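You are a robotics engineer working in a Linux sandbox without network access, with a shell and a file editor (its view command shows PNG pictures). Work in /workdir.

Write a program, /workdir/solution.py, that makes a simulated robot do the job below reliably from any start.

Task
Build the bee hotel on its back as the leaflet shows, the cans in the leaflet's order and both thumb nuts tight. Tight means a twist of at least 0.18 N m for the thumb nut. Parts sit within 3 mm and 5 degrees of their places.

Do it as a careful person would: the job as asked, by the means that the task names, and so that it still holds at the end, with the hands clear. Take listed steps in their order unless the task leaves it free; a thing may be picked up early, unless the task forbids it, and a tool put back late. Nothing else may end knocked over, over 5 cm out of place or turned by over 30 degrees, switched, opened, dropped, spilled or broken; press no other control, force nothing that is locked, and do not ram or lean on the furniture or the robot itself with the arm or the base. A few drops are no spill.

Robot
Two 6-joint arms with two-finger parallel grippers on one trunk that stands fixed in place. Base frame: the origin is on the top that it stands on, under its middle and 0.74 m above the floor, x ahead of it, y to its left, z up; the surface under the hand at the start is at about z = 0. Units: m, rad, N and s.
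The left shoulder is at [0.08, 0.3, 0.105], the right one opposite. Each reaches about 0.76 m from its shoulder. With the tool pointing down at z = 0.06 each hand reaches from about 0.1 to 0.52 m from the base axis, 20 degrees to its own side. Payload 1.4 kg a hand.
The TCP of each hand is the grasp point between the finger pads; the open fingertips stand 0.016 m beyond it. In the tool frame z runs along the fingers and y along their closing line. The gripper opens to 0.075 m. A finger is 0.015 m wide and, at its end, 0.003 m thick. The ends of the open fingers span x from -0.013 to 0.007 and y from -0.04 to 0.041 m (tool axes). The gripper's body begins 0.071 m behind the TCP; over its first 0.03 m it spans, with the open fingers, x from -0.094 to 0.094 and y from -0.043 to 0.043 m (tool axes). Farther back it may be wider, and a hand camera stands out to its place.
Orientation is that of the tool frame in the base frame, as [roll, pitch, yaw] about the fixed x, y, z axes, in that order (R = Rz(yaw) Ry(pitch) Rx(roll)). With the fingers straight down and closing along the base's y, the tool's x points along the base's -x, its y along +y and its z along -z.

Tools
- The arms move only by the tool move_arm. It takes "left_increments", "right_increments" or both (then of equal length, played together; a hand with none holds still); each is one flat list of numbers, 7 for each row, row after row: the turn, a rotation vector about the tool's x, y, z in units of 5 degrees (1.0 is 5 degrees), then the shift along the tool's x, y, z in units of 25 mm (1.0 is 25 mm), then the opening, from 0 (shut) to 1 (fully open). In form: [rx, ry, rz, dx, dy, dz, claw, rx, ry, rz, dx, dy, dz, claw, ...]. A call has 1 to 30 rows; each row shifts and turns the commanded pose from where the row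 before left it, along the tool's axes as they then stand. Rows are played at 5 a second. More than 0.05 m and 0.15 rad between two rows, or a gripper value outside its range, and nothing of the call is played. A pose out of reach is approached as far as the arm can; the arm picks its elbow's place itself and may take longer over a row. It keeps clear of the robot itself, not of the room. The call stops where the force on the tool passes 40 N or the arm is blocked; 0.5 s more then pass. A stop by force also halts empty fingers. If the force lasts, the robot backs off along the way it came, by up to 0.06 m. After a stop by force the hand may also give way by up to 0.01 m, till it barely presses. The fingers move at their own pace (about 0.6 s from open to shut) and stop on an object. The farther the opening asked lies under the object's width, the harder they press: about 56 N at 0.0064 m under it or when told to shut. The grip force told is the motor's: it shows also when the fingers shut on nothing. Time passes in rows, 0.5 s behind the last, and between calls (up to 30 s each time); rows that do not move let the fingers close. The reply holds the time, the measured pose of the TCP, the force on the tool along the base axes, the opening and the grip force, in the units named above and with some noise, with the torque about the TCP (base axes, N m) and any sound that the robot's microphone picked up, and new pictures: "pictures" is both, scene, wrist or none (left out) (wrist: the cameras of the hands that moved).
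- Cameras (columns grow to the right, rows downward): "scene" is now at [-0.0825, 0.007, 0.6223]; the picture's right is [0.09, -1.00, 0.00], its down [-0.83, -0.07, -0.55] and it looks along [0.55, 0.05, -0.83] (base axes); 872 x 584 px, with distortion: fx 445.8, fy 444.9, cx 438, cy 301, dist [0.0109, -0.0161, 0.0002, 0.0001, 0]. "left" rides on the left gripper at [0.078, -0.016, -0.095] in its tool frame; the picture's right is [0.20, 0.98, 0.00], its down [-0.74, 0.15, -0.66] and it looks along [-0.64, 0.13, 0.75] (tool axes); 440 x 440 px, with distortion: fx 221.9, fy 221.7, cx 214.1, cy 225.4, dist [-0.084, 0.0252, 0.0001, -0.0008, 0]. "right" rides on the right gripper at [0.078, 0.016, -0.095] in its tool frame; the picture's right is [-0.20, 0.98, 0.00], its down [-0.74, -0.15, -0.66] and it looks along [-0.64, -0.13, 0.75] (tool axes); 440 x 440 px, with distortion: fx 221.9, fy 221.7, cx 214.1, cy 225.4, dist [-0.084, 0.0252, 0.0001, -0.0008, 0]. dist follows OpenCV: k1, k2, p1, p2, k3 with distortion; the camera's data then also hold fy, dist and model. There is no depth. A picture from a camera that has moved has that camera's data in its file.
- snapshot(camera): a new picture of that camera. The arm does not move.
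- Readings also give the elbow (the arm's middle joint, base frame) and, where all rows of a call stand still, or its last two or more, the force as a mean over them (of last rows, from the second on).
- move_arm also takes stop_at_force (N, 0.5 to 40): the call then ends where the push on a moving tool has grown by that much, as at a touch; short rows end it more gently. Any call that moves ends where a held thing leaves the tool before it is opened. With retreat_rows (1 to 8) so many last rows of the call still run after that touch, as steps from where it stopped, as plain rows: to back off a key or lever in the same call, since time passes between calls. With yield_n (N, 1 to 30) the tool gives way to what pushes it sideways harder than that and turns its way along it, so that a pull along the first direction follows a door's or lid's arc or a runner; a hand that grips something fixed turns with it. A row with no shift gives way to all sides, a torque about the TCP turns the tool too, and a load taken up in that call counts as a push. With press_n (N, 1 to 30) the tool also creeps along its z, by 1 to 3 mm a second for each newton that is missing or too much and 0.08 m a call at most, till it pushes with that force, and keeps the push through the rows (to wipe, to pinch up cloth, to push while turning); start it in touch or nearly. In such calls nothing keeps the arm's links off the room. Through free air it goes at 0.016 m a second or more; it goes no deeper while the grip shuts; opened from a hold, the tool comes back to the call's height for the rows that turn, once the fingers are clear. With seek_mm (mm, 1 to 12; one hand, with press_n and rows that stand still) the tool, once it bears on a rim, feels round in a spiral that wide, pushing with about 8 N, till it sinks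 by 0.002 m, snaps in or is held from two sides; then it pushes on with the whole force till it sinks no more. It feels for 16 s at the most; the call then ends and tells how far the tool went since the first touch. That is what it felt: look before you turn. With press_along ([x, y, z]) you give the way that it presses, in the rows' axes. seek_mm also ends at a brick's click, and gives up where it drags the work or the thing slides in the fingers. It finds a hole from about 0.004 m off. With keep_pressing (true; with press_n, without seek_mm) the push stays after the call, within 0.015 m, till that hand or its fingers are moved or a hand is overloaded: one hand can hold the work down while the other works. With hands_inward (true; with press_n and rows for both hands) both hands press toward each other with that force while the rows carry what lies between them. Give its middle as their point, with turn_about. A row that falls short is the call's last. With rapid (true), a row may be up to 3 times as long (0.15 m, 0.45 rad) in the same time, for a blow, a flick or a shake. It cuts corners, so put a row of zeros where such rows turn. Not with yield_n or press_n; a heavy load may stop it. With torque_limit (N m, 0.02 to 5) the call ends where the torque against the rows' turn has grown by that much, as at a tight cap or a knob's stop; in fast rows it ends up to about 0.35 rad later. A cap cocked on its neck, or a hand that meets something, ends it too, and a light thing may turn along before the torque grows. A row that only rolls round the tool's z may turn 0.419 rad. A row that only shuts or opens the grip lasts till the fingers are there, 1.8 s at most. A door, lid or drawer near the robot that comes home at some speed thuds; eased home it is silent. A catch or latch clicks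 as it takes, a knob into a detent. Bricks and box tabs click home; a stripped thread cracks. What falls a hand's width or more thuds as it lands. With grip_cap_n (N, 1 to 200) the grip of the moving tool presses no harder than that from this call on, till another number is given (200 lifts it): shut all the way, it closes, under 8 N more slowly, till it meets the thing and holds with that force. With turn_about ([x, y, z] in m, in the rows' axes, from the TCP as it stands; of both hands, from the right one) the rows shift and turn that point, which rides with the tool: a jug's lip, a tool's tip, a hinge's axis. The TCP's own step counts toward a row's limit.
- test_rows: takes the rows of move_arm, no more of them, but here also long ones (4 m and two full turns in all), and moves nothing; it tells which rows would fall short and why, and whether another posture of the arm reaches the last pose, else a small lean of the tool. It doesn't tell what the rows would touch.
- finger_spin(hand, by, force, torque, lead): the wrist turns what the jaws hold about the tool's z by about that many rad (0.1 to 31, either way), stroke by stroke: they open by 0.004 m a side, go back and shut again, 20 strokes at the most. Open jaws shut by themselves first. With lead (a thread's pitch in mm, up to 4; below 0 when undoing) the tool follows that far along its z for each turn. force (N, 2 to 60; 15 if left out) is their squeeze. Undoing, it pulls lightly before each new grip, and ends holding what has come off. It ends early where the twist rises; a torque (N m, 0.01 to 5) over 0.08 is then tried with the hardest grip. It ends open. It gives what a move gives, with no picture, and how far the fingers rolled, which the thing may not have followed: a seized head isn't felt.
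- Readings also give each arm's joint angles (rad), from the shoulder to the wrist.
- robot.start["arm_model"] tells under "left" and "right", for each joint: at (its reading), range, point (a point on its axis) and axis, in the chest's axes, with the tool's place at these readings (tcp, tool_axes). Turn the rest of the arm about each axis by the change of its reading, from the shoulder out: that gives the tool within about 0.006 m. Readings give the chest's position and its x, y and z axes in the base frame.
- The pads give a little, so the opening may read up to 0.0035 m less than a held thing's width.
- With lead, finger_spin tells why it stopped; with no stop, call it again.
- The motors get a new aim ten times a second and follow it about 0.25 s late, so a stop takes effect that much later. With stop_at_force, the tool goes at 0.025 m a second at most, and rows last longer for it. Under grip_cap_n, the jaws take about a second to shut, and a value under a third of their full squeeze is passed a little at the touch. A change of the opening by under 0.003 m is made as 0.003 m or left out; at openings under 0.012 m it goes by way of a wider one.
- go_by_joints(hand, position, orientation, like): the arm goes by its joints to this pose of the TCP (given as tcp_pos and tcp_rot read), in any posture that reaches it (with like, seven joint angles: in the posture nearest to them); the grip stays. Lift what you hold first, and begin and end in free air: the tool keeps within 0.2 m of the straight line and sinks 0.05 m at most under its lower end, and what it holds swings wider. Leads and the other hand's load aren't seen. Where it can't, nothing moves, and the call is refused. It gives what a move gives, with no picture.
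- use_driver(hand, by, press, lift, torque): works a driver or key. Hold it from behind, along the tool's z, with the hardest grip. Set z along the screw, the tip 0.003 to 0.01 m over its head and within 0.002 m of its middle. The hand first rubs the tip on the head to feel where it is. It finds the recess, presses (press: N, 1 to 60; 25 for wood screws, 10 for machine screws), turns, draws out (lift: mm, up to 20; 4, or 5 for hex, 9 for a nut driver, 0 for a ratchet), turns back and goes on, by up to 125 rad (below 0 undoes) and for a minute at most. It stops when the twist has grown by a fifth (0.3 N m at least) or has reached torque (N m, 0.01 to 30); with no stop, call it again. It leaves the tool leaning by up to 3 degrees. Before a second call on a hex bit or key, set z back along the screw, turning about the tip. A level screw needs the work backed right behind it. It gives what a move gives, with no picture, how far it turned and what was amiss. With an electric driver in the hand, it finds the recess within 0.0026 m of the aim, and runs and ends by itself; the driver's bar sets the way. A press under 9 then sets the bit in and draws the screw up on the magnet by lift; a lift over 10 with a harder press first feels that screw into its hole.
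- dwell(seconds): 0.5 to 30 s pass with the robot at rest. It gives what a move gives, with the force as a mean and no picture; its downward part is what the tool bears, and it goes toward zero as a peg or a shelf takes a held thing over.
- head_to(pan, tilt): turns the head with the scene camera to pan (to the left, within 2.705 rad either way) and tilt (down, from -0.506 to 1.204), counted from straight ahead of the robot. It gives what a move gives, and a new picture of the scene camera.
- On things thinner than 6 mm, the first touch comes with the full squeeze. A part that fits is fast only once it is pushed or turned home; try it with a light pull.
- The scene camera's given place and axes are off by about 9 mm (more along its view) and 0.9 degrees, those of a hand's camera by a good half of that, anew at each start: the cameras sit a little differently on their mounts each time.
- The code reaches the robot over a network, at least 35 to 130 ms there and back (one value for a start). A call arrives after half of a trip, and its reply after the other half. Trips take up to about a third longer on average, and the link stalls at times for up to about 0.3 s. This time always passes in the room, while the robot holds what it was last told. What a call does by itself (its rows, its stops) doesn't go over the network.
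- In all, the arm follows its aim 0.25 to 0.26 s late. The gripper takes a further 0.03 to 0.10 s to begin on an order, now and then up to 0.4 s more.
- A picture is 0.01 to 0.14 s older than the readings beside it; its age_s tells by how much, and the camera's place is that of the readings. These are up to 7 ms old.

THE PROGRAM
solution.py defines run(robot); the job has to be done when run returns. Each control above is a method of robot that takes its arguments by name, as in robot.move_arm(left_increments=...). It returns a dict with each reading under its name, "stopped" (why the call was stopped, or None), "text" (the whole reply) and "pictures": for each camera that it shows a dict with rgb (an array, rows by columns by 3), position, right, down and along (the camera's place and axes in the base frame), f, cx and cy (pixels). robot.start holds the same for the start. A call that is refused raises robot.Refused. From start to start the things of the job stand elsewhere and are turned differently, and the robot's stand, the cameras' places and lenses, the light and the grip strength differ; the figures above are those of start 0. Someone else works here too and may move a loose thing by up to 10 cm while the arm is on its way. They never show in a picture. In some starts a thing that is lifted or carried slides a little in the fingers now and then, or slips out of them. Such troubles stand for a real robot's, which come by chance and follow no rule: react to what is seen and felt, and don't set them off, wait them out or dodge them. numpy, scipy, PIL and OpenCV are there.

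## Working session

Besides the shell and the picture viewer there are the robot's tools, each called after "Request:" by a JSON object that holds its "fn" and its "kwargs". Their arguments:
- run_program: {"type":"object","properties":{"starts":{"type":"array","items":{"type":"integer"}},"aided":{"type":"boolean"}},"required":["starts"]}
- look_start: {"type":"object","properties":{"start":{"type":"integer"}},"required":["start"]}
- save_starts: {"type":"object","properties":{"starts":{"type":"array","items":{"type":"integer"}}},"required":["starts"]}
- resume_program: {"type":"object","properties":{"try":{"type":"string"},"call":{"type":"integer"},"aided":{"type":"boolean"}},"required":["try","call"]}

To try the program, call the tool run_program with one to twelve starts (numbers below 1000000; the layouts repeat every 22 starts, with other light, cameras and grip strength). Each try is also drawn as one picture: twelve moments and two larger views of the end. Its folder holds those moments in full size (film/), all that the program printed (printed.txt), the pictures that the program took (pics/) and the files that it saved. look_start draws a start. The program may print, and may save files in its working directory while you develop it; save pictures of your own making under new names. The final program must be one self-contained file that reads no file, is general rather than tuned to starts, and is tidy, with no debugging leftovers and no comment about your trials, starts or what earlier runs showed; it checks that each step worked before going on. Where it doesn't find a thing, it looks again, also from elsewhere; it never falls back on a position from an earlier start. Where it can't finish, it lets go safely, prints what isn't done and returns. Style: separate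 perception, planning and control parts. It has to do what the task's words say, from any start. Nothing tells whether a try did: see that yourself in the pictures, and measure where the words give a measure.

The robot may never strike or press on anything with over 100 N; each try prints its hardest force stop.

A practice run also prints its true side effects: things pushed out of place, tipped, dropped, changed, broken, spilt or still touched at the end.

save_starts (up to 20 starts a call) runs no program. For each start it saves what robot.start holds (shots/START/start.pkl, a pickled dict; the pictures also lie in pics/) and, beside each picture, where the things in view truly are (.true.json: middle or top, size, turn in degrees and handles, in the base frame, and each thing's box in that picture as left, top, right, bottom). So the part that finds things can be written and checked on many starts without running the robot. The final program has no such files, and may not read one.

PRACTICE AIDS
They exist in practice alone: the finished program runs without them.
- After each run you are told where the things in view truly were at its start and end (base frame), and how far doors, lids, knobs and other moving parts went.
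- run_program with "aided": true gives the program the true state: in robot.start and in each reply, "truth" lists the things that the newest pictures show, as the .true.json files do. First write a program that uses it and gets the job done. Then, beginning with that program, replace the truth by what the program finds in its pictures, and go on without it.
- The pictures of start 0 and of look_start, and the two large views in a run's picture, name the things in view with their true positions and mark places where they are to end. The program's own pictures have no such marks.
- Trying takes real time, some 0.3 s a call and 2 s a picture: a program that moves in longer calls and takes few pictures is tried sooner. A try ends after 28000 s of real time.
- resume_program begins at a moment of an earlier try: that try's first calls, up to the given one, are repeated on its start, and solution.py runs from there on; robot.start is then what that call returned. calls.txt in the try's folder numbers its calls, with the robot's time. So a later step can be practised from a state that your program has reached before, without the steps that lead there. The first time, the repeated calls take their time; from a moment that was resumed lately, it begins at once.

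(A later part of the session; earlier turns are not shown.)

```bash
cd /workdir; cat src/a_geometry.py src/b_shape.py src/b_things.py src/c_linkage.py
```

```text
import functools
import itertools
import math
from dataclasses import dataclass, replace

import cv2
import numpy as np
from scipy import ndimage
from scipy.optimize import linear_sum_assignment
from scipy.spatial import ConvexHull
from scipy.spatial.transform import Rotation

# ======================================================================================
# Geometry. Lengths are in mm and angles in rad; a pose is a 4 x 4 matrix, and a twist
# is a small change of a pose in its own axes: three turns, then three shifts.
# ======================================================================================

DEG = math.pi / 180
UP = np.array([0.0, 0.0, 1.0])


def turn(vector):
    return cv2.Rodrigues(np.asarray(vector, float))[0]


def turn_vector(matrix):
    return Rotation.from_matrix(matrix).as_rotvec()


def pose_of(rotation=None, place=(0, 0, 0)):
    pose = np.eye(4)
    if rotation is not None:
        pose[:3, :3] = rotation
    pose[:3, 3] = place
    return pose


def level_pose(x, y, z=0.0, yaw=0.0):
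    return pose_of(turn([0, 0, yaw]), (x, y, z))


def level_poses(places):
    """Upright poses on the table for any stack of (x, y, yaw)."""
    x, y, yaw = np.moveaxis(np.asarray(places, float), -1, 0)
    poses = np.tile(np.eye(4), x.shape + (1, 1))
    poses[..., 0, 0], poses[..., 0, 1], poses[..., 0, 3] = np.cos(yaw), -np.sin(yaw), x
    poses[..., 1, 0], poses[..., 1, 1], poses[..., 1, 3] = np.sin(yaw), np.cos(yaw), y
    return poses


def inverse(pose):
    return pose_of(pose[:3, :3].T, -pose[:3, :3].T @ pose[:3, 3])


def apply(pose, points):
    return np.asarray(points, float) @ pose[:3, :3].T + pose[:3, 3]


def shifted(pose, shift):
    return pose_of(pose[:3, :3], pose[:3, 3] + shift)


def twisted(pose, twist):
    return pose @ pose_of(turn(twist[:3]), twist[3:])


def twist_between(start, end):
    step = inverse(start) @ end
    return np.r_[turn_vector(step[:3, :3]), step[:3, 3]]


def skew(v):
    return np.array([[0, -v[2], v[1]], [v[2], 0, -v[0]], [-v[1], v[0], 0]])


def adjoint(pose):
    """Carries a twist from a child's axes to its parent's; pose is the child in the parent."""
    rotation = pose[:3, :3]
    return np.block([[rotation, np.zeros((3, 3))], [skew(pose[:3, 3]) @ rotation, rotation]])


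def unit(vectors):
    return vectors / np.maximum(np.linalg.norm(vectors, axis=-1, keepdims=True), 1e-12)


def distance_to_segment(points, start, end):
    span, offsets = np.subtract(end, start), points - start
    shares = np.clip((offsets * span).sum(-1) / (span * span).sum(-1), 0, 1)
    return np.linalg.norm(offsets - shares[..., None] * span, axis=-1)


def wrap(angle, period=2 * math.pi):
    return (angle + period / 2) % period - period / 2


def yaw_of(pose):
    return math.atan2(pose[1, 0], pose[0, 0])


def lean_of(pose):
    return math.acos(min(1.0, max(-1.0, pose[2, 2])))


def circle(radius, count, centre=(0, 0)):
    angles = np.arange(count) * 2 * math.pi / count
    return np.c_[np.cos(angles), np.sin(angles)] * radius + centre


def rectangle(x0, x1, y0, y1):
    return np.array([(x0, y0), (x1, y0), (x1, y1), (x0, y1)], float)


def grid(x0, x1, y0, y1, pitch):
    return np.stack(np.meshgrid(np.arange(x0, x1 + 1e-6, pitch), np.arange(y0, y1 + 1e-6, pitch)), -1)


def at_height(outline, z):
    outline = np.asarray(outline, float).reshape(-1, 2)
    return np.c_[outline, np.full(len(outline), float(z))]


class Solid:
    """A convex body, given by its corners."""

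    def __init__(self, corners):
        self.corners = np.asarray(corners, float)
        self.planes = np.unique(ConvexHull(self.corners).equations.round(5), axis=0)
        self.centre = (self.corners.min(0) + self.corners.max(0)) / 2
        self.radius = np.linalg.norm(self.corners - self.centre, axis=1).max()

    @classmethod
    def prism(cls, outline, bottom, top):
        return cls(np.vstack([at_height(outline, bottom), at_height(outline, top)]))

    def distance(self, points):
        """A lower bound of the distance to each point; below zero inside."""
        return (points @ self.planes[:, :3].T + self.planes[:, 3]).max(-1)

    def hides(self, eye, points, margin):
        """Whether the body, grown by margin, lies between the eye and each point."""
        gap = self.planes[:, :3] @ eye + self.planes[:, 3] - margin
        rate = (points - eye) @ self.planes[:, :3].T
        reach = -gap / np.where(np.abs(rate) < 1e-9, 1e-9, rate)
        enter = np.where(rate < 0, reach, 0).max(1)
        leave = np.where(rate >= 0, reach, 1).min(1)
        return np.maximum(enter, 0) < np.minimum(leave, 1)


class Shape:
    """The model of a thing: convex solids, and the edges and coloured spots that a camera sees on it."""

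    def __init__(self):
        self.solids, self.rods, self.strokes = [], [], []
        self.spots, self.normals, self.paints = np.zeros((0, 3)), np.zeros((0, 3)), np.zeros(0, str)

    def add_spots(self, points, normals, paint):
        points = np.reshape(points, (-1, 3))
        self.spots = np.vstack([self.spots, points])
        self.normals = np.vstack([self.normals, np.broadcast_to(normals, points.shape)])
        self.paints = np.r_[self.paints, [paint] * len(points)]

    def keep_spots(self, keep):
        self.spots, self.normals, self.paints = self.spots[keep], self.normals[keep], self.paints[keep]

    def add_line(self, start, end, weight=1.0):
        start, end = np.asarray(start, float), np.asarray(end, float)
        count = max(2, min(20, int(np.linalg.norm(end - start) / 4)))
        points = start + np.outer((np.arange(count) + 1) / (count + 1), end - start)
        self.strokes.append((points, np.tile(unit(end - start), (count, 1)), weight, 0))

    def add_path(self, corners, z, weight=1.0):
        corners = at_height(corners, z)
        for start, end in zip(corners, corners[1:]):
            self.add_line(start, end, weight)

    def add_ring(self, centre, radius, z, weight=1.0, dark=0):
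        """dark is 1 for a hole seen from above and -1 for one seen from below."""
        spokes = circle(1, 12 if radius < 4.5 else 20 if radius < 15 else 36)
        tangents = at_height(spokes @ [[0, 1], [-1, 0]], 0)
        self.strokes.append((at_height(spokes * radius + centre, z), tangents, weight, dark))

    def add_hole(self, centre, radius, z, paint="hole"):
        self.add_ring(centre, radius, z, dark=1)
        self.keep_spots(np.linalg.norm(self.spots - (*centre, z), axis=1) > radius + 1.5)
        self.add_spots(at_height(circle(radius * 0.35, 3, centre), z), UP, paint)

    def add_slab(self, outline, bottom, top, paint, pitch=20):
        """A prism with coloured spots, but without edges. The outline runs anticlockwise."""
        outline = np.asarray(outline, float)
        self.solids.append(Solid.prism(outline, bottom, top))
        centre = outline.mean(0)
        for start, end in zip(outline, np.roll(outline, -1, 0)):
            count = max(1, int(np.linalg.norm(end - start) / pitch))
            along = start + np.outer((np.arange(count) + 0.5) / count, end - start)
            outward = unit(end - start) @ [[0, -1], [1, 0]]
            self.add_spots(at_height(along - outward * min(4, (start - centre) @ outward), top), UP, paint)
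            for share in (0.3, 0.75):
                self.add_spots(at_height(along, bottom + (top - bottom) * share), (*outward, 0), paint)

    def add_walls(self, outline, bottom, top, foot_weight=0.3):
        """The edges of a prism."""
        self.add_path([*outline, outline[0]], top)
        self.add_path([*outline, outline[0]], bottom, foot_weight)
        for x, y in outline:
            self.add_line((x, y, bottom), (x, y, top))

    def add_box(self, depth, length, height, paint, foot=0.0, foot_weight=0.3, pitch=20):
        outline = rectangle(-depth / 2, depth / 2, -length / 2, length / 2)
        self.add_slab(outline, 0, height, paint, pitch)
        self.add_walls(outline, foot, height, foot_weight)

    def add_rod(self, radius, bottom, top, paint, end_paint=None, centre=(0, 0), end_weights=(0.6, 1.0)):
        self.solids.append(Solid.prism(circle(radius, 16, centre), bottom, top))
        self.rods.append((np.asarray(centre, float), radius, bottom, top))
        for z, weight in zip((bottom, top), end_weights):
            if weight:
                self.add_ring(centre, radius, z, weight)
        if paint:
            for share in np.linspace(0.15, 0.85, 3) if top - bottom > 20 else [0.5]:
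                self.add_spots(at_height(circle(radius, 12, centre), bottom + (top - bottom) * share),
                               at_height(circle(1, 12), 0), paint)
            self.add_spots(at_height(circle(radius * 0.78, 10, centre), top), UP, end_paint or paint)

    def with_contents(self, contents):
        """This shape together with others, given as (shape, pose in it), for searching."""
        whole = Shape()
        for shape, pose in [(self, np.eye(4)), *contents]:
            whole.solids += [Solid(apply(pose, solid.corners)) for solid in shape.solids]
            whole.rods += [(apply(pose, (*centre, 0))[:2], radius, bottom + pose[2, 3], top + pose[2, 3])
                           for centre, radius, bottom, top in shape.rods]
            whole.strokes += [(apply(pose, points), tangents @ pose[:3, :3].T, weight, dark)
                              for points, tangents, weight, dark in shape.strokes]
            whole.spots = np.vstack([whole.spots, apply(pose, shape.spots)])
            whole.normals = np.vstack([whole.normals, shape.normals @ pose[:3, :3].T])
            whole.paints = np.r_[whole.paints, shape.paints]
        return whole

    def main_paint(self):
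        paints, amounts = np.unique(self.paints, return_counts=True)
        return paints[amounts.argmax()]

    def corners(self):
        return np.vstack([solid.corners for solid in self.solids])

    def edges(self, eye):
        """Points, tangents, weights, dark sides and stroke numbers of all edges, seen from eye."""
        strokes = list(self.strokes)
        for centre, radius, bottom, top in self.rods:
            away = eye[:2] - centre
            half = math.acos(min(1.0, radius / max(np.linalg.norm(away), 1e-6)))
            count = max(3, int((top - bottom) / 4))
            heights = bottom + (top - bottom) * (np.arange(count) + 1) / (count + 1)
            for angle in math.atan2(away[1], away[0]) + np.array([-half, half]):
                rim = centre + radius * np.array([math.cos(angle), math.sin(angle)])
                strokes.append((np.c_[np.tile(rim, (count, 1)), heights], np.tile(UP, (count, 1)), 1.0, 0))
        sizes = [len(stroke[0]) for stroke in strokes]
        return (np.vstack([stroke[0] for stroke in strokes]), np.vstack([stroke[1] for stroke in strokes]),
                np.repeat([stroke[2] for stroke in strokes], sizes),
                np.repeat([stroke[3] for stroke in strokes], sizes), np.repeat(np.arange(len(strokes)), sizes))


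# ======================================================================================
# The kit. A thing's origin is the middle of its foot; the frame's x points to the gable.
# ======================================================================================

FLOOR, POCKET, SHELF, WALL, STUD_TOP = 10.0, 26.3, 42.5, 56.0, 76.8     # heights in the frame
SLOTS = (-54.8, 11.2)
CORK_HOLES = ((33.9, 53.9), (33.9, -53.9))
LOG_HOLE = (45.8, 0.0)
STUDS = ((87.3, 45.0), (87.3, -45.0))
CAN_SPOTS = ((-86.8, 55.8), (-86.8, 0.0), (-86.8, -55.8))   # left to right, as the leaflet draws them
BLOCK_HOLES = [(x * 13.45, y * 21.0) for x in (1, -1) for y in (3, 1, -1, -3)]
RACK_HOLES = [(x * 21.0, y * 22.0, 6.0) for x in (1, -1) for y in (3, 1, -1, -3)]
STAND_SLOTS = [(-26.0, 0.0, 8.0), (26.0, 0.0, 8.0)]
ROOF_THICKNESS = 14.0
THREAD, THREAD_PITCH, THREAD_MOUTH = 5.7, 1.0, 1.9      # a nut's way down its stud, and how far it sinks before that
BLOCK_SPOT, BLOCK_HOLE_DEPTH = (-21.8, 0.0), 40.0
CAN_COLOURS = ("red", "yellow", "blue")
TURN_STEP = 15 * DEG


def frame_shape():
    shape = Shape()
    outer = np.array([(-126.5, -97), (58.2, -97), (126, 0), (58.2, 97), (-126.5, 97)])
    inner = np.array([(-114.8, -84.8), (51.7, -84.8), (111.5, 0), (51.7, 84.8), (-114.8, 84.8)])
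    for i in range(5):
        shape.add_slab([outer[i - 1], outer[i], inner[i], inner[i - 1]], 0, WALL, "cedar", 45)
    shape.add_slab(inner, 0, FLOOR, "cedar", 45)
    shape.add_slab(rectangle(16.5, 74, -70.3, 70.3), 0, SHELF, "cedar", 45)
    shape.add_walls(outer, 1.5, WALL)
    shape.add_path(inner[1:4], WALL)
    shape.add_path(inner[[4, 0]], WALL)
    shape.add_line((74, -45, SHELF), (74, 45, SHELF))
    for side in (-1, 1):
        cheeks = [slot + half for slot in SLOTS for half in (-4.35, 4.35)]
        notches = zip(np.repeat(cheeks, 2), side * np.array([84.8, 89.8, 89.8, 84.8] * 2))
        shape.add_path([(-114.8, side * 84.8), *notches, (51.7, side * 84.8)], WALL)
        for x in cheeks:
            shape.add_line((x, side * 84.8, FLOOR), (x, side * 84.8, WALL), 0.5)
        shape.add_line((16.5, side * 70.3, SHELF), (55, side * 70.3, SHELF))
    for centre, radius in zip((*CORK_HOLES, LOG_HOLE), (10.95, 10.95, 23.65)):
        shape.add_ring(centre, radius, SHELF)
    for stud in STUDS:
        shape.add_rod(3.05, WALL, STUD_TOP, None, centre=stud, end_weights=(0, 1))
    return shape


def box_shape(depth, length, height, paint, **options):
    shape = Shape()
    shape.add_box(depth, length, height, paint, **options)
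    return shape


def block_shape():
    shape = box_shape(56.2, 168, 62, "pine", foot=1.5)
    for hole in BLOCK_HOLES:
        shape.add_hole(hole, 8.47, 62)
    return shape


def cane_shape():
    shape = Shape()
    shape.add_rod(7.88, 1.2, 72, "bamboo", end_weights=(1, 0))
    shape.add_ring((0, 0), 7.4, 71.6)
    shape.add_ring((0, 0), 4.85, 72, 0.25, dark=1)
    return shape


def can_shape(colour):
    shape = Shape()
    shape.add_rod(26.2, 1.5, 72, colour, "reeds", end_weights=(0.6, 0))
    shape.add_ring((0, 0), 25.0, 72, dark=1)
    return shape


def cork_shape():
    shape = Shape()
    shape.add_rod(10.35, 2, 45, "cork")
    shape.add_hole((0, 0), 2.5, 45)
    return shape


def log_shape():
    shape = Shape()
    shape.add_rod(22.8, 3.5, 54, "bark", "pine")
    shape.add_hole((0, 0), 2.8, 54)
    return shape


def roof_shape():
    shape = Shape()
    outline = np.array([(52.1, 0), (-23.4, 107.8), (-55.2, 107.8), (20.3, 0), (-55.2, -107.8), (-23.4, -107.8)])
    shape.add_slab(outline[:4], 0, ROOF_THICKNESS, "green")
    shape.add_slab(outline[[3, 4, 5, 0]], 0, ROOF_THICKNESS, "green")
    shape.add_walls(outline, 0, ROOF_THICKNESS, 0.6)
    for _, y in STUDS:
        shape.add_hole((0, y), 3.3, ROOF_THICKNESS)
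    return shape


def nut_shape():
    shape = Shape()
    shape.add_rod(12.95, 5.2, 14, "brass")
    shape.add_hole((0, 0), 3.0, 14)
    return shape


def on_leaflet(places):
    """Points of the leaning A3 sheet, given as (to the left of its middle, up from its foot)."""
    places = np.asarray(places, float)
    return places[..., :1] * (0, 1, 0) + places[..., 1:] * (math.sin(30 * DEG), 0, math.cos(30 * DEG)) + 2 * UP


def leaflet_shape():
    shape, facing = Shape(), (-math.cos(30 * DEG), 0, math.sin(30 * DEG))
    sheet = on_leaflet(rectangle(-210, 210, 0, 298))
    shape.solids.append(Solid(np.vstack([sheet, sheet * (1, 1, 0) + (5, 0, 0)])))
    outlines = [rectangle(-210, 210, 0, 298)[[0, 1, 2, 3, 0]],
                [(134, 62), (139, 35), (139, 26), (87, 12), (66, 53)], [(-73, 53), (-73, 10), (-124, 10), (-124, 53)],
                [(-71, 58), (-99, 79), (-127, 58)]]
    steps = [(y, z) for y in (151, 50, -50, -151) for z in (219, 131)]
    outlines += [np.add(step, [(16, 21), (32, -10), (32, -20), (-14, -31), (-29, 1)]) for step in steps]
    for corners in map(on_leaflet, outlines):
        for start, end in zip(corners, corners[1:]):
            shape.add_line(start, end)
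    for centre in [*steps, (102, 47), (-99, 40)]:
        shape.add_spots(on_leaflet(np.add(centre, [(-16, 8), (20, -15), (-8, -20), (2, 15)])), facing, "print")
        shape.add_spots(on_leaflet(np.add(centre, [(-42, 0), (41, 12), (25, -31), (-35, -22)])), facing, "paper")
    shape.add_spots(on_leaflet([(y, 286) for y in range(-190, 40, 40)] + [(185, 30), (0, 30), (-185, 30)]), facing, "paper")
    shape.add_spots(on_leaflet([(118, 78), (90, 83), (69, 65), (-78, 61), (-99, 74), (-120, 61)]), facing, "green")
    return shape


@dataclass(eq=False)
class Kind:
    name: str
    shape: Shape
    period: float = 0.0         # the turn after which it looks the same; 0 for a round thing
    count: int = 1
    least: tuple = (0.5, 0.55)  # the colour score and the edge score at which it counts as found
    contents: tuple = ()        # (kind, place) of what stands in it at first
    width: float = 0.0          # between the fingers
    depth: float = 0.0          # how far the fingertips reach below its top
    mass: float = 0.0           # kg
    lead_in: float = 2.0        # how far off sideways it still finds its seat
    holds: tuple = ((0.0, 0.0, 0.0),)   # where to grip it: x, y and the heading along the fingers' faces
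    twist: float = 0.0          # how far it is turned in its seat before it is let go

    @property
    def height(self):
        return self.shape.corners()[:, 2].max()

    @property
    def foot(self):
        """The corners of its foot; just the middle for a round thing."""
        corners = self.shape.corners()
        return corners[corners[:, 2] < 0.1] if self.period else np.zeros((1, 3))

    def turns(self):
        """The turns about its axis that leave it the same."""
        return level_poses([(0, 0, yaw) for yaw in np.arange(0, 2 * math.pi - 1e-6, self.period or TURN_STEP)])


DIVIDER = Kind("divider", box_shape(8.1, 177.6, 45, "pine", foot=0.7), math.pi, 2, (0.4, 0.5),
               width=8.1, depth=11.5, mass=0.035, lead_in=1.0, holds=((0, 0, 90 * DEG),))
BLOCK = Kind("block", block_shape(), math.pi, 1, (0.5, 0.66), width=56.2, depth=14, mass=0.25, holds=((0, 0, 90 * DEG),))
CANE = Kind("cane", cane_shape(), 0, 8, width=15.7, depth=15, mass=0.008, lead_in=1.6)
CANS = {colour: Kind(f"{colour} can", can_shape(colour), 0, 1, (0.45, 0.58), width=52.4, depth=20, mass=0.06)
        for colour in CAN_COLOURS}
CORK = Kind("cork", cork_shape(), 0, 2, (0.65, 0.55), width=20.7, depth=11, mass=0.004)
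LOG = Kind("log", log_shape(), 0, 1, (0.55, 0.6), width=45.6, depth=18, mass=0.05)
ROOF = Kind("roof", roof_shape(), 2 * math.pi, 1, (0.42, 0.6), width=26.0, depth=11.5, mass=0.05, lead_in=1.0,
            holds=tuple((36.2 - 0.7 * y, side * y, side * -55 * DEG + back)
                        for y in (24, 70) for side in (-1, 1) for back in (0, math.pi)))
NUT = Kind("thumb nut", nut_shape(), 0, 2, (0.6, 0.6), width=25.9, depth=10.5, mass=0.03, lead_in=0.8, twist=30 * DEG)
FRAME = Kind("frame", frame_shape(), 2 * math.pi, 1, (0.5, 0.6))
LEAFLET = Kind("leaflet", leaflet_shape(), 2 * math.pi, 1, (0.4, 0.45))
RACK = Kind("rack", box_shape(80, 180, 26, "grey"), math.pi, 1, (0.45, 0.55), tuple((CANE, hole) for hole in RACK_HOLES))
STAND = Kind("stand", box_shape(90, 100, 22, "grey", pitch=12), math.pi, 1, (0.33, 0.48),
             tuple((DIVIDER, slot) for slot in STAND_SLOTS))
ON_THE_TABLE = (FRAME, LEAFLET, RACK, BLOCK, STAND, ROOF, *CANS.values(), LOG, NUT, CORK)


# ======================================================================================
# The robot's body. The gripper is given in the tool's axes, x towards its camera.
# ======================================================================================

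HANDS = ("left", "right")
FINGERTIP = 16.0
FULL_OPENING, FULL_GRIP = 75.0, 200
FIXTURES = [Solid.prism(circle(56, 12), 0, 45), Solid.prism(circle(32, 12, (-10, 0)), 0, 400),
            *(Solid.prism(rectangle(24, 96, y - 102, y + 102), 0, 6) for y in (-300, 300)),
            *(Solid.prism(circle(50, 12, (60, y)), 0, 140) for y in (-300, 300))]
BODY_ZONES = [((44, 0, 0), (-167, 0, 500), 39), ((-11, 0, -10), (-11, 0, 0), 107),
              *(((29, y, 0), (29, y, 17), 135) for y in (-300, 300))]      # capsules that the robot keeps its hands out of


def other_hand(hand):
    return HANDS[1 - HANDS.index(hand)]


@functools.lru_cache(maxsize=None)
def gripper_solids(opening):
    """Two tips, two finger roots, the rail, the motor and the camera."""
    def finger(side, sections):
        return Solid([(x, side * (opening / 2 + y), z) for z, back, thickness in sections
                      for x, y in ((7.5, 0), (7.5, thickness), (back, 0), (back, thickness / 2))])

    tips = [finger(side, [(FINGERTIP, -5, 2.8), (-13.5, -30, 7.6)]) for side in (-1, 1)]
    roots = [finger(side, [(-13.5, -30, 7.6), (-52, -64, 25), (-71, -70, 25)]) for side in (-1, 1)]
    return (*tips, *roots, Solid.prism(rectangle(-94, 5, -50, 50), -101, -69),
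            Solid.prism(circle(36, 8, (-44, 0)), -200, -100),
            Solid([(x, y, z) for y in (-40, 40) for x, z in ((58, -75), (94, -85), (100, -118), (-10, -135), (-10, -100))]))


def guard_points(hand):
    """The points of a gripper that must not enter a zone round the robot's body."""
    corners = [(x, side * y, z) for x, y, z in ((-12, 20, -12), (-78, 48, -64), (-5, 44, -45)) for side in (-1, 0, 1)]
    return np.array([*corners, (81, -21 if hand == "left" else 21, -125)], float)


def finger_shape(hand, opening):
    """The edges by which a hand's camera sees its own fingers."""
    shape, near = Shape(), -1 if hand == "left" else 1
    for side, outer, inner in (
            (near, [(6.6, 2.8, 14), (6.7, 7.6, -13.4), (6.7, 25.2, -55.6), (6.4, 25.3, -63.8)], (-0.6, 2.5)),
            (-near, [(6.6, 3.0, 14), (7.1, 7.4, -13.7), (6.7, 23.1, -50.3), (5.3, 24.7, -63.3)], (-0.3, 2.5))):
        for path in (outer, [(-6.0, inner[0], 12), (-52.8, inner[1], -40)]):
            corners = (np.array(path) + (0, opening / 2, 0)) * (1, side, 1)
            for start, end in zip(corners, corners[1:]):
                shape.add_line(start, end)
    return shape


def arm_solids(linkage):
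    """Hulls round the links at their home pose, each with the number of the joint that carries it."""
    def hull(*balls):
        ball = np.vstack([at_height(circle(1, 8), 0), at_height(circle(0.65, 4), 0.9), at_height(circle(0.65, 4), -0.9)])
        return Solid(np.vstack([centre + radius * ball for centre, radius in balls]))

    foot, shoulder, elbow, knuckle, yaw, _ = linkage.pivots
    back = unit(np.cross(knuckle - elbow, linkage.axes[2]))
    return [(0, hull((foot - 35 * UP, 48), (foot, 48), (shoulder, 48))), (1, hull((shoulder, 40), (elbow, 44))),
            (2, hull((elbow, 52), (elbow + 60 * back + 0.25 * (knuckle - elbow), 52))),
            (2, hull((elbow + 60 * back + 0.25 * (knuckle - elbow), 44), (knuckle + 25 * back, 50))),
            (3, hull((knuckle, 44), (yaw, 38)))]


# ======================================================================================
# The arms' kinematics
# ======================================================================================

JOINTS = [0, 1, 3, 4, 5, 6]     # the readings hold a seventh joint that this arm lacks


class Linkage:
    """One arm as the motors read it: a turning base, three joints in a plane, wrist yaw and roll."""

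    def __init__(self, start, hand):
        model, chest = start["arm_model"][hand], np.array(start["chest position"]) * 1000
        self.home = np.array(model["at"])[JOINTS]
        self.low, self.high = np.array(model["range"])[JOINTS].T
        self.pivots = np.array(model["point"])[JOINTS] * 1000 + chest
        self.axes = unit(np.array(model["axis"], float)[JOINTS])
        self.skews = np.array([skew(axis) for axis in self.axes])
        self.tool = pose_of(Rotation.from_matrix(np.array(model["tool_axes"]).T).as_matrix(),
                            np.array(model["tcp"]) * 1000 + chest)
        self.base = self.pivots[0] * [1, 1, 0]
        wrist = self.pivots[5] + self.axes[5] * (self.axes[5] @ (self.pivots[4] - self.pivots[5]))
        self.wrist = apply(inverse(self.tool), wrist)
        outward = unit((wrist - self.base) * [1, 1, 0])
        shoulder, elbow, knuckle, wrist = ((point - self.base) @ (outward + 1j * UP)
                                           for point in (*self.pivots[1:4], wrist))
        self.shoulder, self.upper, self.fore = shoulder, abs(elbow - shoulder), abs(knuckle - elbow)
        self.knuckle = (knuckle - wrist) * np.exp(-1j * np.angle(1j * self.tool[:3, 2] @ (outward + 1j * UP)))
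        self.signs = np.sign([self.axes[0] @ UP, -1, -1, -1, self.axes[4] @ outward, self.axes[5] @ self.tool[:3, 2]])
        self.home_bends = self.bends(self.tool)[0]

    def frames(self, joints):
        """How far each of the six links is displaced from its home pose; joints may be stacked."""
        angles = (np.asarray(joints, float) - self.home)[..., None, None]
        rotations = np.eye(3) + np.sin(angles) * self.skews + (1 - np.cos(angles)) * (self.skews @ self.skews)
        frames = np.zeros(rotations.shape[:-2] + (4, 4))
        frames[..., :3, :3], frames[..., 3, 3] = rotations, 1
        frames[..., :3, 3] = self.pivots - (rotations @ self.pivots[..., None])[..., 0]
        for link in range(1, 6):
            frames[..., link, :, :] = frames[..., link - 1, :, :] @ frames[..., link, :, :]
        return frames

    def forward(self, joints):
        return self.frames(joints)[..., 5, :, :] @ self.tool

    def hinges(self, joints):
        """A point on each joint's axis, and that axis."""
        frames = self.frames(joints)
        return ((frames[..., :3, :3] @ self.pivots[..., None])[..., 0] + frames[..., :3, 3],
                (frames[..., :3, :3] @ self.axes[..., None])[..., 0])

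    def jacobian(self, joints):
        """The tool's twist for a turn of each joint."""
        tool, (pivots, axes) = self.forward(joints), self.hinges(joints)
        return np.hstack([axes @ tool[:3, :3], np.cross(axes, tool[:3, 3] - pivots) @ tool[:3, :3]]).T

    def bends(self, tools):
        """The six angles that put the tool at each pose, and whether the arm is long enough."""
        wrist = tools[..., :3, :3] @ self.wrist + tools[..., :3, 3] - self.base
        heading = np.arctan2(wrist[..., 1], wrist[..., 0])
        outward = unit(wrist * [1, 1, 0])
        plane, fingers = outward + 1j * UP, tools[..., :3, 2]
        pitch = np.angle(1j * (fingers * plane).sum(-1))
        yaw = np.arcsin(np.clip((fingers * np.cross(UP, outward)).sum(-1), -1, 1))
        ahead = np.cos(pitch)[..., None] * outward + np.sin(pitch)[..., None] * UP
        roll = np.arctan2((tools[..., :3, 1] * ahead).sum(-1), -(tools[..., :3, 0] * ahead).sum(-1))
        span = (wrist * plane).sum(-1) + self.knuckle * np.exp(1j * pitch) - self.shoulder
        cosine = (self.upper ** 2 + np.abs(span) ** 2 - self.fore ** 2) / (2 * self.upper * np.abs(span))
        upper = np.angle(span) + np.arccos(np.clip(cosine, -1, 1))
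        fore = np.angle(span - self.upper * np.exp(1j * upper))
        return np.stack([heading, upper, fore - upper, pitch - fore, yaw, roll], -1), np.abs(cosine) < 1

    def solve(self, tools):
        """Joints for each pose of the tool, and by how much they stay within their ranges."""
        bends, long_enough = self.bends(tools)
        joints = self.home + self.signs * (bends - self.home_bends)
        return joints, np.where(long_enough, np.minimum(joints - self.low, self.high - joints).min(-1), -1.0)
```

```bash
cd /workdir; cat src/d_view.py src/e_search.py src/f_world.py
```

```text
# ======================================================================================
# Perception: pictures
# ======================================================================================

# A paint's logarithmic green, red over green and blue over green, less the table's; then their deviations.
PAINTS = {
    "table": ((0.0, 0.0, 0.0), (0.45, 0.035, 0.05)),
    "cedar": ((-0.67, 0.24, -0.11), (0.4, 0.05, 0.07)),
    "pine": ((-0.27, 0.12, -0.14), (0.3, 0.045, 0.06)),
    "hole": ((-1.3, 0.12, -0.4), (0.45, 0.25, 0.4)),
    "bamboo": ((-0.38, 0.04, -0.41), (0.35, 0.04, 0.1)),
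    "grey": ((-0.62, -0.045, 0.135), (0.35, 0.045, 0.06)),
    "red": ((-1.15, 0.88, 0.0), (0.4, 0.22, 0.12)),
    "yellow": ((-0.15, 0.1, -1.05), (0.4, 0.08, 0.3)),
    "blue": ((-0.75, -0.4, 0.67), (0.4, 0.15, 0.18)),
    "reeds": ((-0.8, 0.08, -0.02), (0.4, 0.07, 0.09)),
    "cork": ((-0.35, 0.15, -0.12), (0.35, 0.045, 0.055)),
    "bark": ((-1.08, 0.065, 0.045), (0.3, 0.05, 0.07)),
    "green": ((-0.5, -0.62, -0.22), (0.4, 0.16, 0.1)),
    "brass": ((-0.4, 0.16, -0.77), (0.45, 0.07, 0.2)),
    "paper": ((0.2, -0.14, 0.24), (0.3, 0.05, 0.07)),
    "print": ((-0.5, 0.08, 0.0), (0.45, 0.15, 0.17)),
}


def sample(image, pixels):
    """Bilinear values of an image at pixels of any shape (..., 2)."""
    flat = np.asarray(pixels, np.float32).reshape(-1, 2)
    padded = np.zeros((-(-len(flat) // 512) * 512 or 512, 2), np.float32)
    padded[:len(flat)] = flat
    values = cv2.remap(image, padded.reshape(-1, 512, 2), None, cv2.INTER_LINEAR, borderMode=cv2.BORDER_REPLICATE)
    return values.reshape((-1,) + image.shape[2:])[:len(flat)].reshape(np.shape(pixels)[:-1] + image.shape[2:])


class View:
    """One picture with its lens, and the camera's pose as the robot reads it."""

    def __init__(self, camera, picture):
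        self.camera = camera
        self.rgb = np.asarray(picture["rgb"])[..., :3]
        self.image = self.rgb.astype(np.float32)
        self.size = np.array(self.rgb.shape[1::-1])
        self.focal = np.array([picture["f"], picture.get("fy", picture["f"])], float)
        self.centre = np.array([picture["cx"], picture["cy"]], float)
        self.lens = np.array(picture.get("dist", np.zeros(5)), float)
        axes = np.array([picture["right"], picture["down"], picture["along"]]).T
        self.read_pose = pose_of(Rotation.from_matrix(axes).as_matrix(), np.array(picture["position"]) * 1000)
        self.gradients, self.likenesses = {}, {}
        self.table_tint = None

    def project(self, points):
        """Pixels of points that are given in the camera's axes."""
        depth = np.maximum(points[..., 2], 1.0)
        x, y = np.clip(points[..., 0] / depth, -2, 2), np.clip(points[..., 1] / depth, -2, 2)
        k1, k2, p1, p2, k3 = self.lens
        r2 = x * x + y * y
        gain = 1 + r2 * (k1 + r2 * (k2 + r2 * k3))
        return np.stack([x * gain + 2 * p1 * x * y + p2 * (r2 + 2 * x * x),
                         y * gain + 2 * p2 * x * y + p1 * (r2 + 2 * y * y)], -1) * self.focal + self.centre

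    def rays(self, pixels):
        pixels = np.asarray(pixels, float)
        rays = np.concatenate([(pixels - self.centre) / self.focal, np.ones(pixels.shape[:-1] + (1,))], -1)
        for _ in range(8):
            rays[..., :2] += (pixels - self.project(rays)) / self.focal
        return rays

    def shows(self, points, pixels=None, border=3):
        pixels = self.project(points) if pixels is None else pixels
        ahead = points[..., 2] > np.maximum(10, 0.55 * np.linalg.norm(points[..., :2], axis=-1))
        return ahead & (pixels > border).all(-1) & (pixels < self.size - 1 - border).all(-1)

    def tints(self):
        return np.log(cv2.GaussianBlur(self.image, (0, 0), 0.7) + 6) @ np.float32([[0, 1, 0], [1, -1, -1], [0, 0, 1]])

    def likeness(self, paint):
        """For each pixel, from 0 to 1, how surely it shows this paint and not the table."""
        def kernel(name):
            mean, deviation = np.float32(PAINTS[name])
            return 1 / (1 + (((self.tints - self.table_tint - mean) / deviation) ** 2).sum(-1) / 6) ** 4

        if paint not in self.likenesses:
            own = kernel(paint)
            self.likenesses[paint] = own if paint == "table" else own / (own + self.likeness("table") + 0.04)
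        return self.likenesses[paint]

    def gradient(self, blur):
        """The colour gradients along columns and rows, relative to the local brightness."""
        if blur not in self.gradients:
            smooth = cv2.GaussianBlur(self.image, (0, 0), blur)
            level = cv2.GaussianBlur(self.image.mean(2), (0, 0), 5)[..., None] + 25
            self.gradients[blur] = [cv2.Sobel(smooth, -1, dx, 1 - dx, ksize=3, scale=(blur + 0.5) / 8) / level
                                    for dx in (1, 0)]
        return self.gradients[blur]

    def contrast(self, pixels, normals, dark, blur):
        """How strong an edge across each normal is; with dark set, only one that darkens that way."""
        along_u, along_v = (sample(image, pixels) for image in self.gradient(blur))
        across = along_u * normals[..., :1] + along_v * normals[..., 1:]
        mean = across.mean(-1, keepdims=True)
        strength = np.sqrt(mean[..., 0] ** 2 + 6 * ((across - mean) ** 2).mean(-1))
        return np.where(dark * mean[..., 0] > 0, 0, strength)


@dataclass
class Fit:
    pose: np.ndarray            # of the thing, in the camera's axes
    information: np.ndarray     # what the picture tells about that pose's twist
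    pull: np.ndarray            # how the picture draws on that twist, against the expectation
    score: float                # the share of the model's edges that the picture shows
    surprise: float             # the squared distance from the expected pose, in deviations
    count: int


class Outline:
    """The visible edge points of one thing in one view, for finding that thing's pose."""

    def __init__(self, view, shape, pose, blockers):
        """pose is the thing in the camera's axes; blockers are (solid, its pose there, margin)."""
        self.view = view
        points, tangents, weights, dark, strokes = shape.edges(inverse(pose)[:3, 3])
        keep = view.shows(apply(pose, points))
        own = [(solid, pose, -0.25) for solid in shape.solids]
        keep[keep] = in_sight(apply(pose, points[keep]), own + blockers)
        self.points, self.tangents, self.weights, self.dark, self.strokes = (
            values[keep] for values in (points, tangents, weights, dark, strokes))

    def project(self, pose):
        """Pixels and normals of the points, and how a twist of the thing moves each along its normal."""
        nudges = np.vstack([np.zeros(3), 0.01 * np.eye(3)])
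        pixels, *nudged = self.view.project(apply(pose, self.points + nudges[:, None]))
        slopes = (np.stack(nudged, -1) - pixels[..., None]) / 0.01
        along = unit(np.einsum("nij,nj->ni", slopes, self.tangents))
        normals = np.c_[along[:, 1], -along[:, 0]]
        pull = np.einsum("ni,nij->nj", normals, slopes)
        return pixels, normals, np.c_[np.cross(self.points, pull), pull]

    def match(self, pose, reach):
        """Each point's distance to the nearest good edge, the trust in that edge, and the slopes."""
        pixels, normals, slopes = self.project(pose)
        steps = np.arange(-math.ceil(2 * reach + 1), math.ceil(2 * reach + 1) + 0.1, 0.5)
        along = np.c_[-normals[:, 1], normals[:, 0]]
        spots = pixels[:, None] + steps[:, None] * normals[:, None]
        strength = sum(self.view.contrast(spots + side * along[:, None], normals[:, None], self.dark[:, None], 0.6)
                       for side in (-1, 0, 1)) / 3
        before, here, after = strength[:, :-2], strength[:, 1:-1], strength[:, 2:]
        peaks = (here >= before) & (here > after)
        merit = peaks * here / (here + 0.06) * np.exp(-0.5 * (steps[1:-1] / reach) ** 2)
        rows, best = np.arange(len(pixels)), merit.argmax(1)
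        before, here, after = before[rows, best], here[rows, best], after[rows, best]
        offsets = steps[1:-1][best] + 0.25 * (before - after) / np.minimum(before - 2 * here + after, -1e-9)
        trust = peaks[rows, best] * here ** 2 / (here ** 2 + 0.03 ** 2)
        return np.clip(offsets, steps[0], steps[-1]), trust, slopes

    def blur_of(self, pose, prior):
        """By how many pixels the edges may lie off."""
        slopes = self.project(pose)[2]
        return math.sqrt(np.percentile(((slopes @ prior) * slopes).sum(1), 80))

    def fit(self, start, expected, prior, reach):
        """Draws the model from start onto the picture's edges, beginning so many pixels off."""
        pose, stiffness = start, np.linalg.inv(prior)
        for reach in [wide for wide in (6, 4, 3, 2, 1.5) if wide <= reach] + [1.2, 1.0]:
            offsets, trust, slopes = self.match(pose, reach)
            pull, step = stiffness @ twist_between(pose, expected), np.zeros(6)
            for _ in range(3):
                weights = 4 * trust * self.weights / (1 + ((offsets - slopes @ step) / (0.45 * reach)) ** 2) ** 2
                information = slopes.T @ (weights[:, None] * slopes)
                step = np.linalg.solve(information + stiffness, slopes.T @ (weights * offsets) + pull)
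            pose = twisted(pose, step)
        hits = trust * np.exp(-0.5 * ((offsets - slopes @ step) / 0.6) ** 2)
        twist = twist_between(expected, pose)
        return Fit(pose, information, stiffness @ twist, np.average(hits, weights=self.weights),
                   twist @ stiffness @ twist, len(hits))

    def likely_poses(self, pose, prior, count):
        """The poses, among many drawn from the prior, at which most edges meet edges of the picture."""
        step = max(1, len(self.points) // 70)
        points, dark, normals = self.points[::step], self.dark[::step], self.project(pose)[1][::step]
        draws, root = np.random.default_rng(0).normal(size=(900, 6)), np.linalg.cholesky(prior)
        width = self.blur_of(pose, prior)
        for blur in (2.5, 1.5, 1.5):
            twists = draws @ root.T
            turned = Rotation.from_rotvec(twists[:, :3]).as_matrix() @ points.T
            pixels = self.view.project(apply(pose, turned.transpose(0, 2, 1) + twists[:, None, 3:]))
            contrast = self.view.contrast(pixels, normals, dark, blur)
            order = np.argsort(0.002 * (draws ** 2).sum(1) - (contrast / (contrast + 0.06)).mean(1))
            best = []
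            for index in order[:200]:
                if len(best) < 8 and all(np.abs(pixels[index] - pixels[other]).mean() > blur for other in best):
                    best.append(index)
            jitter = np.random.default_rng(1).normal(size=(60, 1, 6)) * min(1.0, 1.2 * blur / width)
            draws = np.vstack([draws[best], (draws[best] + jitter).reshape(-1, 6)])
        return [twisted(pose, twists[index]) for index in best[:count]]


def in_sight(points, blockers):
    """Which points, in a camera's axes, no blocker hides; blockers are (solid, its pose there, margin)."""
    clear, rays = np.ones(len(points), bool), unit(points)
    for solid, pose, margin in blockers:
        centre = pose[:3, :3] @ solid.centre + pose[:3, 3]
        near = clear & (centre @ centre - np.maximum(rays @ centre, 0) ** 2 < (solid.radius + 2 * abs(margin)) ** 2)
        if near.any():
            back = inverse(pose)
            clear[near] = ~solid.hides(back[:3, 3], apply(back, points[near]), margin)
    return clear


def best_fit(view, shape, expected, prior, blockers, least=12):
    """Fits a shape that is expected at a pose in the camera's axes; None if too little of it shows."""
    outline = Outline(view, shape, expected, blockers)
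    if len(outline.points) < least:
        return None
    blur = outline.blur_of(expected, prior)
    fit = outline.fit(expected, expected, prior, max(1.5, 2 * blur))
    if blur > 2:
        fits = [outline.fit(start, expected, prior, 3) for start in outline.likely_poses(expected, prior, 3)]
        fit = max([fit, *fits], key=lambda fit: fit.score - 0.003 * fit.surprise)
    if blur > 1:
        outline = Outline(view, shape, fit.pose, blockers)
        fit = outline.fit(fit.pose, expected, prior, 1.5) if len(outline.points) >= least else None
    return fit


# ======================================================================================
# Perception: searching a picture for a thing by its colours
# ======================================================================================

class Search:
    """Looks for things in one view, taken from a known pose, where blockers hide what is behind them."""

    UNSEEN = 0.3    # what a hidden spot counts

    def __init__(self, view, camera, blockers):
        self.view, self.eye, self.to_camera = view, camera[:3, 3], inverse(camera)
        self.depths = np.full(view.rgb.shape[:2], 1e5, np.float32)
        for solid, pose, margin in sorted(blockers, key=lambda blocker: -apply(blocker[1], blocker[0].centre)[2]):
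            corners = apply(pose, solid.corners + unit(solid.corners - solid.centre) * margin)
            if (corners[:, 2] > 5).all():
                outline = cv2.convexHull(view.project(corners).round().astype(np.int32))
                cv2.fillConvexPoly(self.depths, outline, float(corners[:, 2].mean()))

    def visible(self, points):
        """Pixels of points in the base frame, and whether each is in plain sight."""
        seen = apply(self.to_camera, points).astype(np.float32)
        pixels = self.view.project(seen)
        columns, rows = np.moveaxis(np.clip(pixels + 0.5, 0, self.view.size - 1).astype(int), -1, 0)
        return pixels, self.view.shows(seen, pixels) & (self.depths[rows, columns] > seen[..., 2] + 30)

    def table_tint(self):
        """The table's colour in this picture, if enough of it shows."""
        pixels, visible = self.visible(at_height(grid(100, 480, -400, 400, 10), 0))
        pixels = pixels[visible]
        tints = sample(self.view.tints, pixels[sample(self.view.image, pixels).max(-1) < 245])
        return np.median(tints, 0) if len(tints) > 60 else None

    def colour_scores(self, shape, poses, limit=150):
        """For each pose in the base frame: how well the spots have their paints, and the surroundings not."""
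        step = max(1, len(shape.spots) // limit)
        spots, normals, paints = shape.spots[::step], shape.normals[::step], shape.paints[::step]
        rotations = poses[:, :3, :3].transpose(0, 2, 1)
        points = spots @ rotations + poses[:, None, :3, 3]
        weights = np.clip(((normals @ rotations) * unit(self.eye - points)).sum(-1) - 0.15, 0, 0.5)
        pixels, visible = self.visible(points)
        logs, shares = 0, 1e-6
        for paint in set(paints):
            own = paints == paint
            values = np.where(visible[:, own], sample(self.view.likeness(paint), pixels[:, own]), self.UNSEEN)
            weight = weights[:, own].sum(1) + 1e-6
            logs += np.sqrt(weight) * np.log((values * weights[:, own]).sum(1) / weight + 0.03)
            shares += np.sqrt(weight)
        middle, bearings = pixels.mean(1, keepdims=True), circle(1, 8)
        halo = middle + (1.3 * ((pixels - middle) @ bearings.T).max(1) + 3)[..., None] * bearings
        return np.exp(logs / shares) * (1 - 0.6 * sample(self.view.likeness(shape.main_paint()), halo).mean(1))

    def candidates(self, shape, rest, yaws, area, count):
        """The likeliest poses of a shape that lies as rest does, within an area and a range of yaws."""
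        corners = apply(rest, shape.corners())
        radius, height = np.linalg.norm(corners[:, :2], axis=1).max(), corners[:, 2].mean()
        pitch = float(np.clip(radius / 7, 3.5, 14))
        yaw_pitch = 1.8 * pitch / radius if yaws[1] > yaws[0] else 0
        places = grid(*area, pitch)
        pixels, visible = self.visible(places @ np.eye(2, 3) + (*corners[:, :2].mean(0), height))
        density = sample(self.view.likeness(shape.main_paint()), pixels) * visible
        near, wide = (ndimage.uniform_filter(density, max(1, round(size * radius / pitch))) for size in (1, 3.5))
        order = np.argsort((0.7 * wide - near).ravel())[:600 if yaw_pitch else 3000]
        places = places.reshape(-1, 2)[order[near.ravel()[order] > 0.04]]
        trials = np.array([(*place, yaw) for place in places for yaw in np.arange(yaws[0], yaws[1] + 1e-6, yaw_pitch or 1)])
        nudges = np.array(list(itertools.product((-1, 0, 1), (-1, 0, 1), (-1, 0, 1) if yaw_pitch else (0,))))
        best = []
        for level in range(4 if len(trials) else 0):
            scores = np.concatenate([self.colour_scores(shape, level_poses(part) @ rest, 200 if level else 50)
                                     for part in np.array_split(trials, 1 + len(trials) // 2000)])
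            best = []
            for index in np.argsort(-scores)[:400]:
                if len(best) < 2 * count and all(
                        np.linalg.norm(trials[index, :2] - other[:2]) > min(0.8 * radius, 30) or
                        abs(wrap(trials[index, 2] - other[2], max(yaws[1] - yaws[0], 3))) > 0.5 for _, other in best):
                    best.append((scores[index], trials[index]))
            trials = np.vstack([trial + nudges * (pitch, pitch, yaw_pitch) * 0.7 / 1.8 ** level for _, trial in best])
        return [(score, level_poses(trial) @ rest) for score, trial in best[:count]]


# ======================================================================================
# Perception: one Kalman filter holds where every thing, camera and hand truly is
# ======================================================================================

def spread(turns, shifts):
    """The covariance of a twist from its deviations, in degrees and mm."""
    return np.diag(np.r_[np.broadcast_to(turns, 3) * DEG, np.broadcast_to(shifts, 3)] ** 2)


class Belief:
    """The joint covariance of all estimates, each of which owns a slice of it."""

    def __init__(self):
        self.covariance = np.zeros((0, 0))
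        self.owners = []

    def enrol(self, owner, covariance):
        span = slice(len(self.covariance), len(self.covariance) + len(covariance))
        self.covariance = np.pad(self.covariance, (0, len(covariance)))
        self.covariance[span, span] = covariance
        self.owners.append(owner)
        return span

    def reset(self, span, covariance):
        self.covariance[span], self.covariance[:, span] = 0, 0
        self.covariance[span, span] = covariance

    def loosen(self, span, covariance):
        self.covariance[span, span] += covariance

    def fade(self, span, kept, deviations):
        """Keeps only a share of what is known about some estimates."""
        self.covariance[span] *= kept[:, None]
        self.covariance[:, span] *= kept
        self.loosen(span, np.diag((1 - kept ** 2) * deviations ** 2))

    def relative(self, origin, node):
        """The pose of node in origin's axes, and its twist for a change of each estimate."""
        if origin is None:
            return node.placed()
        (start, start_slopes), (end, end_slopes) = origin.placed(), node.placed()
        pose = inverse(start) @ end
        return pose, end_slopes - adjoint(inverse(pose)) @ start_slopes

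    def doubt(self, slopes):
        return slopes @ self.covariance @ slopes.T

    def fuse(self, slopes, floor, information, pull):
        """Takes in a measurement of a twist, in information form; floor is its own further scatter."""
        link = self.covariance @ slopes.T
        gain = link @ np.linalg.inv(np.eye(len(floor)) + information @ (slopes @ link + floor))
        change = gain @ pull
        self.covariance -= gain @ information @ link.T
        self.covariance = (self.covariance + self.covariance.T) / 2
        for owner in self.owners:
            owner.correct(change[owner.span])


class Node:
    """Something with an estimated pose in its parent's axes; no parent means the base frame."""

    def __init__(self, belief, parent, local, covariance):
        self.belief, self.parent, self.local = belief, parent, local
        self.span = belief.enrol(self, covariance)

    def correct(self, twist):
        self.local = twisted(self.local, twist)

    def pose(self):
        return self.parent.pose() @ self.local if self.parent else self.local

    def placed(self):
        """The pose in the base frame, and its twist for a change of each estimate."""
        pose, slopes = self.local, np.zeros((6, len(self.belief.covariance)))
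        if self.parent:
            above, slopes = self.parent.placed()
            pose, slopes = above @ pose, adjoint(inverse(pose)) @ slopes
        slopes[:, self.span] += np.eye(6)
        return pose, slopes

    def put(self, parent, local, covariance):
        """Starts the estimate afresh."""
        self.parent, self.local = parent, local
        self.belief.reset(self.span, covariance)

    def attach(self, parent):
        """Keeps the estimate, but lets it ride with another parent."""
        self.local, slopes = self.belief.relative(parent, self)
        self.parent, covariance = parent, self.belief.covariance
        covariance[self.span] = slopes @ covariance
        covariance[:, self.span] = covariance @ slopes.T


class Tool:
    """Where a hand truly is: its reading, plus the joints' offsets, sag and backlash."""

    MASSES = np.array([1.3, 1.0, 0.45, 0.4, 0.7])                       # kg, from the upper arm to the gripper
    SAG = np.array([0, 0.055, 0.03, 0.26, 0.45, 0]) * DEG               # per N m
    PLAY = np.array([0, 0, 0, 0.16, 0.05, 0]) * DEG                     # towards the load
    BACKLASH = np.array([0.15, 0.055, 0.03, 0.05, 0.12, 0.04]) * DEG    # against the last motion
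    DRIFT = np.array([0.06, 0.08, 0.08, 0.12, 0.1, 0.1]) * DEG          # changes slowly with the posture
    SLACK = np.array([0.04, 0.03, 0.03, 0.045, 0.045, 0.04]) * DEG      # new with each move

    def __init__(self, belief, linkage, root):
        self.belief, self.linkage, self.root = belief, linkage, root
        self.values = np.r_[np.zeros(6), self.SAG, self.PLAY, np.zeros(12)]
        offsets = np.array([0.8, 0.8, 0.8, 1.7, 1.5, 2.5]) * DEG
        self.span = belief.enrol(self, np.diag(np.r_[offsets, self.SAG * 0.4, self.PLAY * 0.6, self.DRIFT, self.SLACK] ** 2))
        self.reading, self.lag, self.opening = linkage.home, np.zeros(6), FULL_OPENING
        self.held, self.known = None, None

    def correct(self, change):
        self.values, self.known = self.values + change, None

    def follow(self, read_pose, opening):
        """Takes in a new reading."""
        reading = self.linkage.solve(read_pose)[0]
        step = reading - self.reading
        kept = np.repeat(np.exp(-np.abs(step).max() / np.array([0.6, 0.004])), 6)
        self.values[-12:] *= kept
        self.belief.fade(slice(self.span.stop - 12, self.span.stop), kept, np.r_[self.DRIFT, self.SLACK])
        self.lag = np.clip(self.lag - step, -self.BACKLASH, self.BACKLASH)
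        self.reading, self.opening, self.known = reading, opening, None

    def torques(self, joints, links=1.0):
        """What the weights of the links and of the load do to each joint, in N m."""
        tool, (pivots, axes) = self.linkage.forward(joints), self.linkage.hinges(joints)
        on_tool = np.array([(-30, 0, -90, 1), (0, 0, 25, 1)]) @ np.swapaxes(tool[..., :3, :], -1, -2)
        centres = np.concatenate([(pivots[..., 1:3, :] + pivots[..., 2:4, :]) / 2, pivots[..., 4:, :], on_tool], -2)
        masses = np.r_[links * self.MASSES, self.load()] * np.triu(np.ones((6, 6)), -1)
        arms = masses @ centres - masses.sum(1)[:, None] * pivots
        return (np.cross(arms, -0.00981 * UP) * axes).sum(-1)

    def load(self):
        return self.held.kind.mass if self.held else 0.0

    def features(self, joints):
        torques = self.torques(joints)
        ones = np.ones_like(torques)
        return np.stack([ones, torques, np.tanh(torques / 0.05), ones, ones], -2)

    def error(self, joints):
        """What the joints truly stand beyond their readings."""
        return (self.features(joints) * self.values.reshape(5, 6)).sum(-2) + self.lag

    def joints(self):
        return self.reading + self.error(self.reading)

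    def joints_for(self, poses):
        """The true joints for each true pose of the tool, and how far their readings stay within range."""
        joints, margin = self.linkage.solve(inverse(self.root.pose()) @ poses)
        readings = joints - self.error(joints)
        spare = np.minimum(readings - self.linkage.low, self.linkage.high - readings).min(-1)
        return joints, np.where(margin > -1, spare, -1)

    def pose_at(self, joints):
        return self.root.pose() @ self.linkage.forward(joints)

    def pose(self):
        return self.placed()[0]

    def placed(self):
        if self.known is None:
            joints = self.joints()
            own = self.linkage.jacobian(joints) @ np.hstack([np.diag(row) for row in self.features(self.reading)])
            self.known = self.linkage.forward(joints), own
        (local, own), (above, slopes) = self.known, self.root.placed()
        slopes = adjoint(inverse(local)) @ slopes
        slopes[:, self.span] += own
        return above @ local, slopes
```

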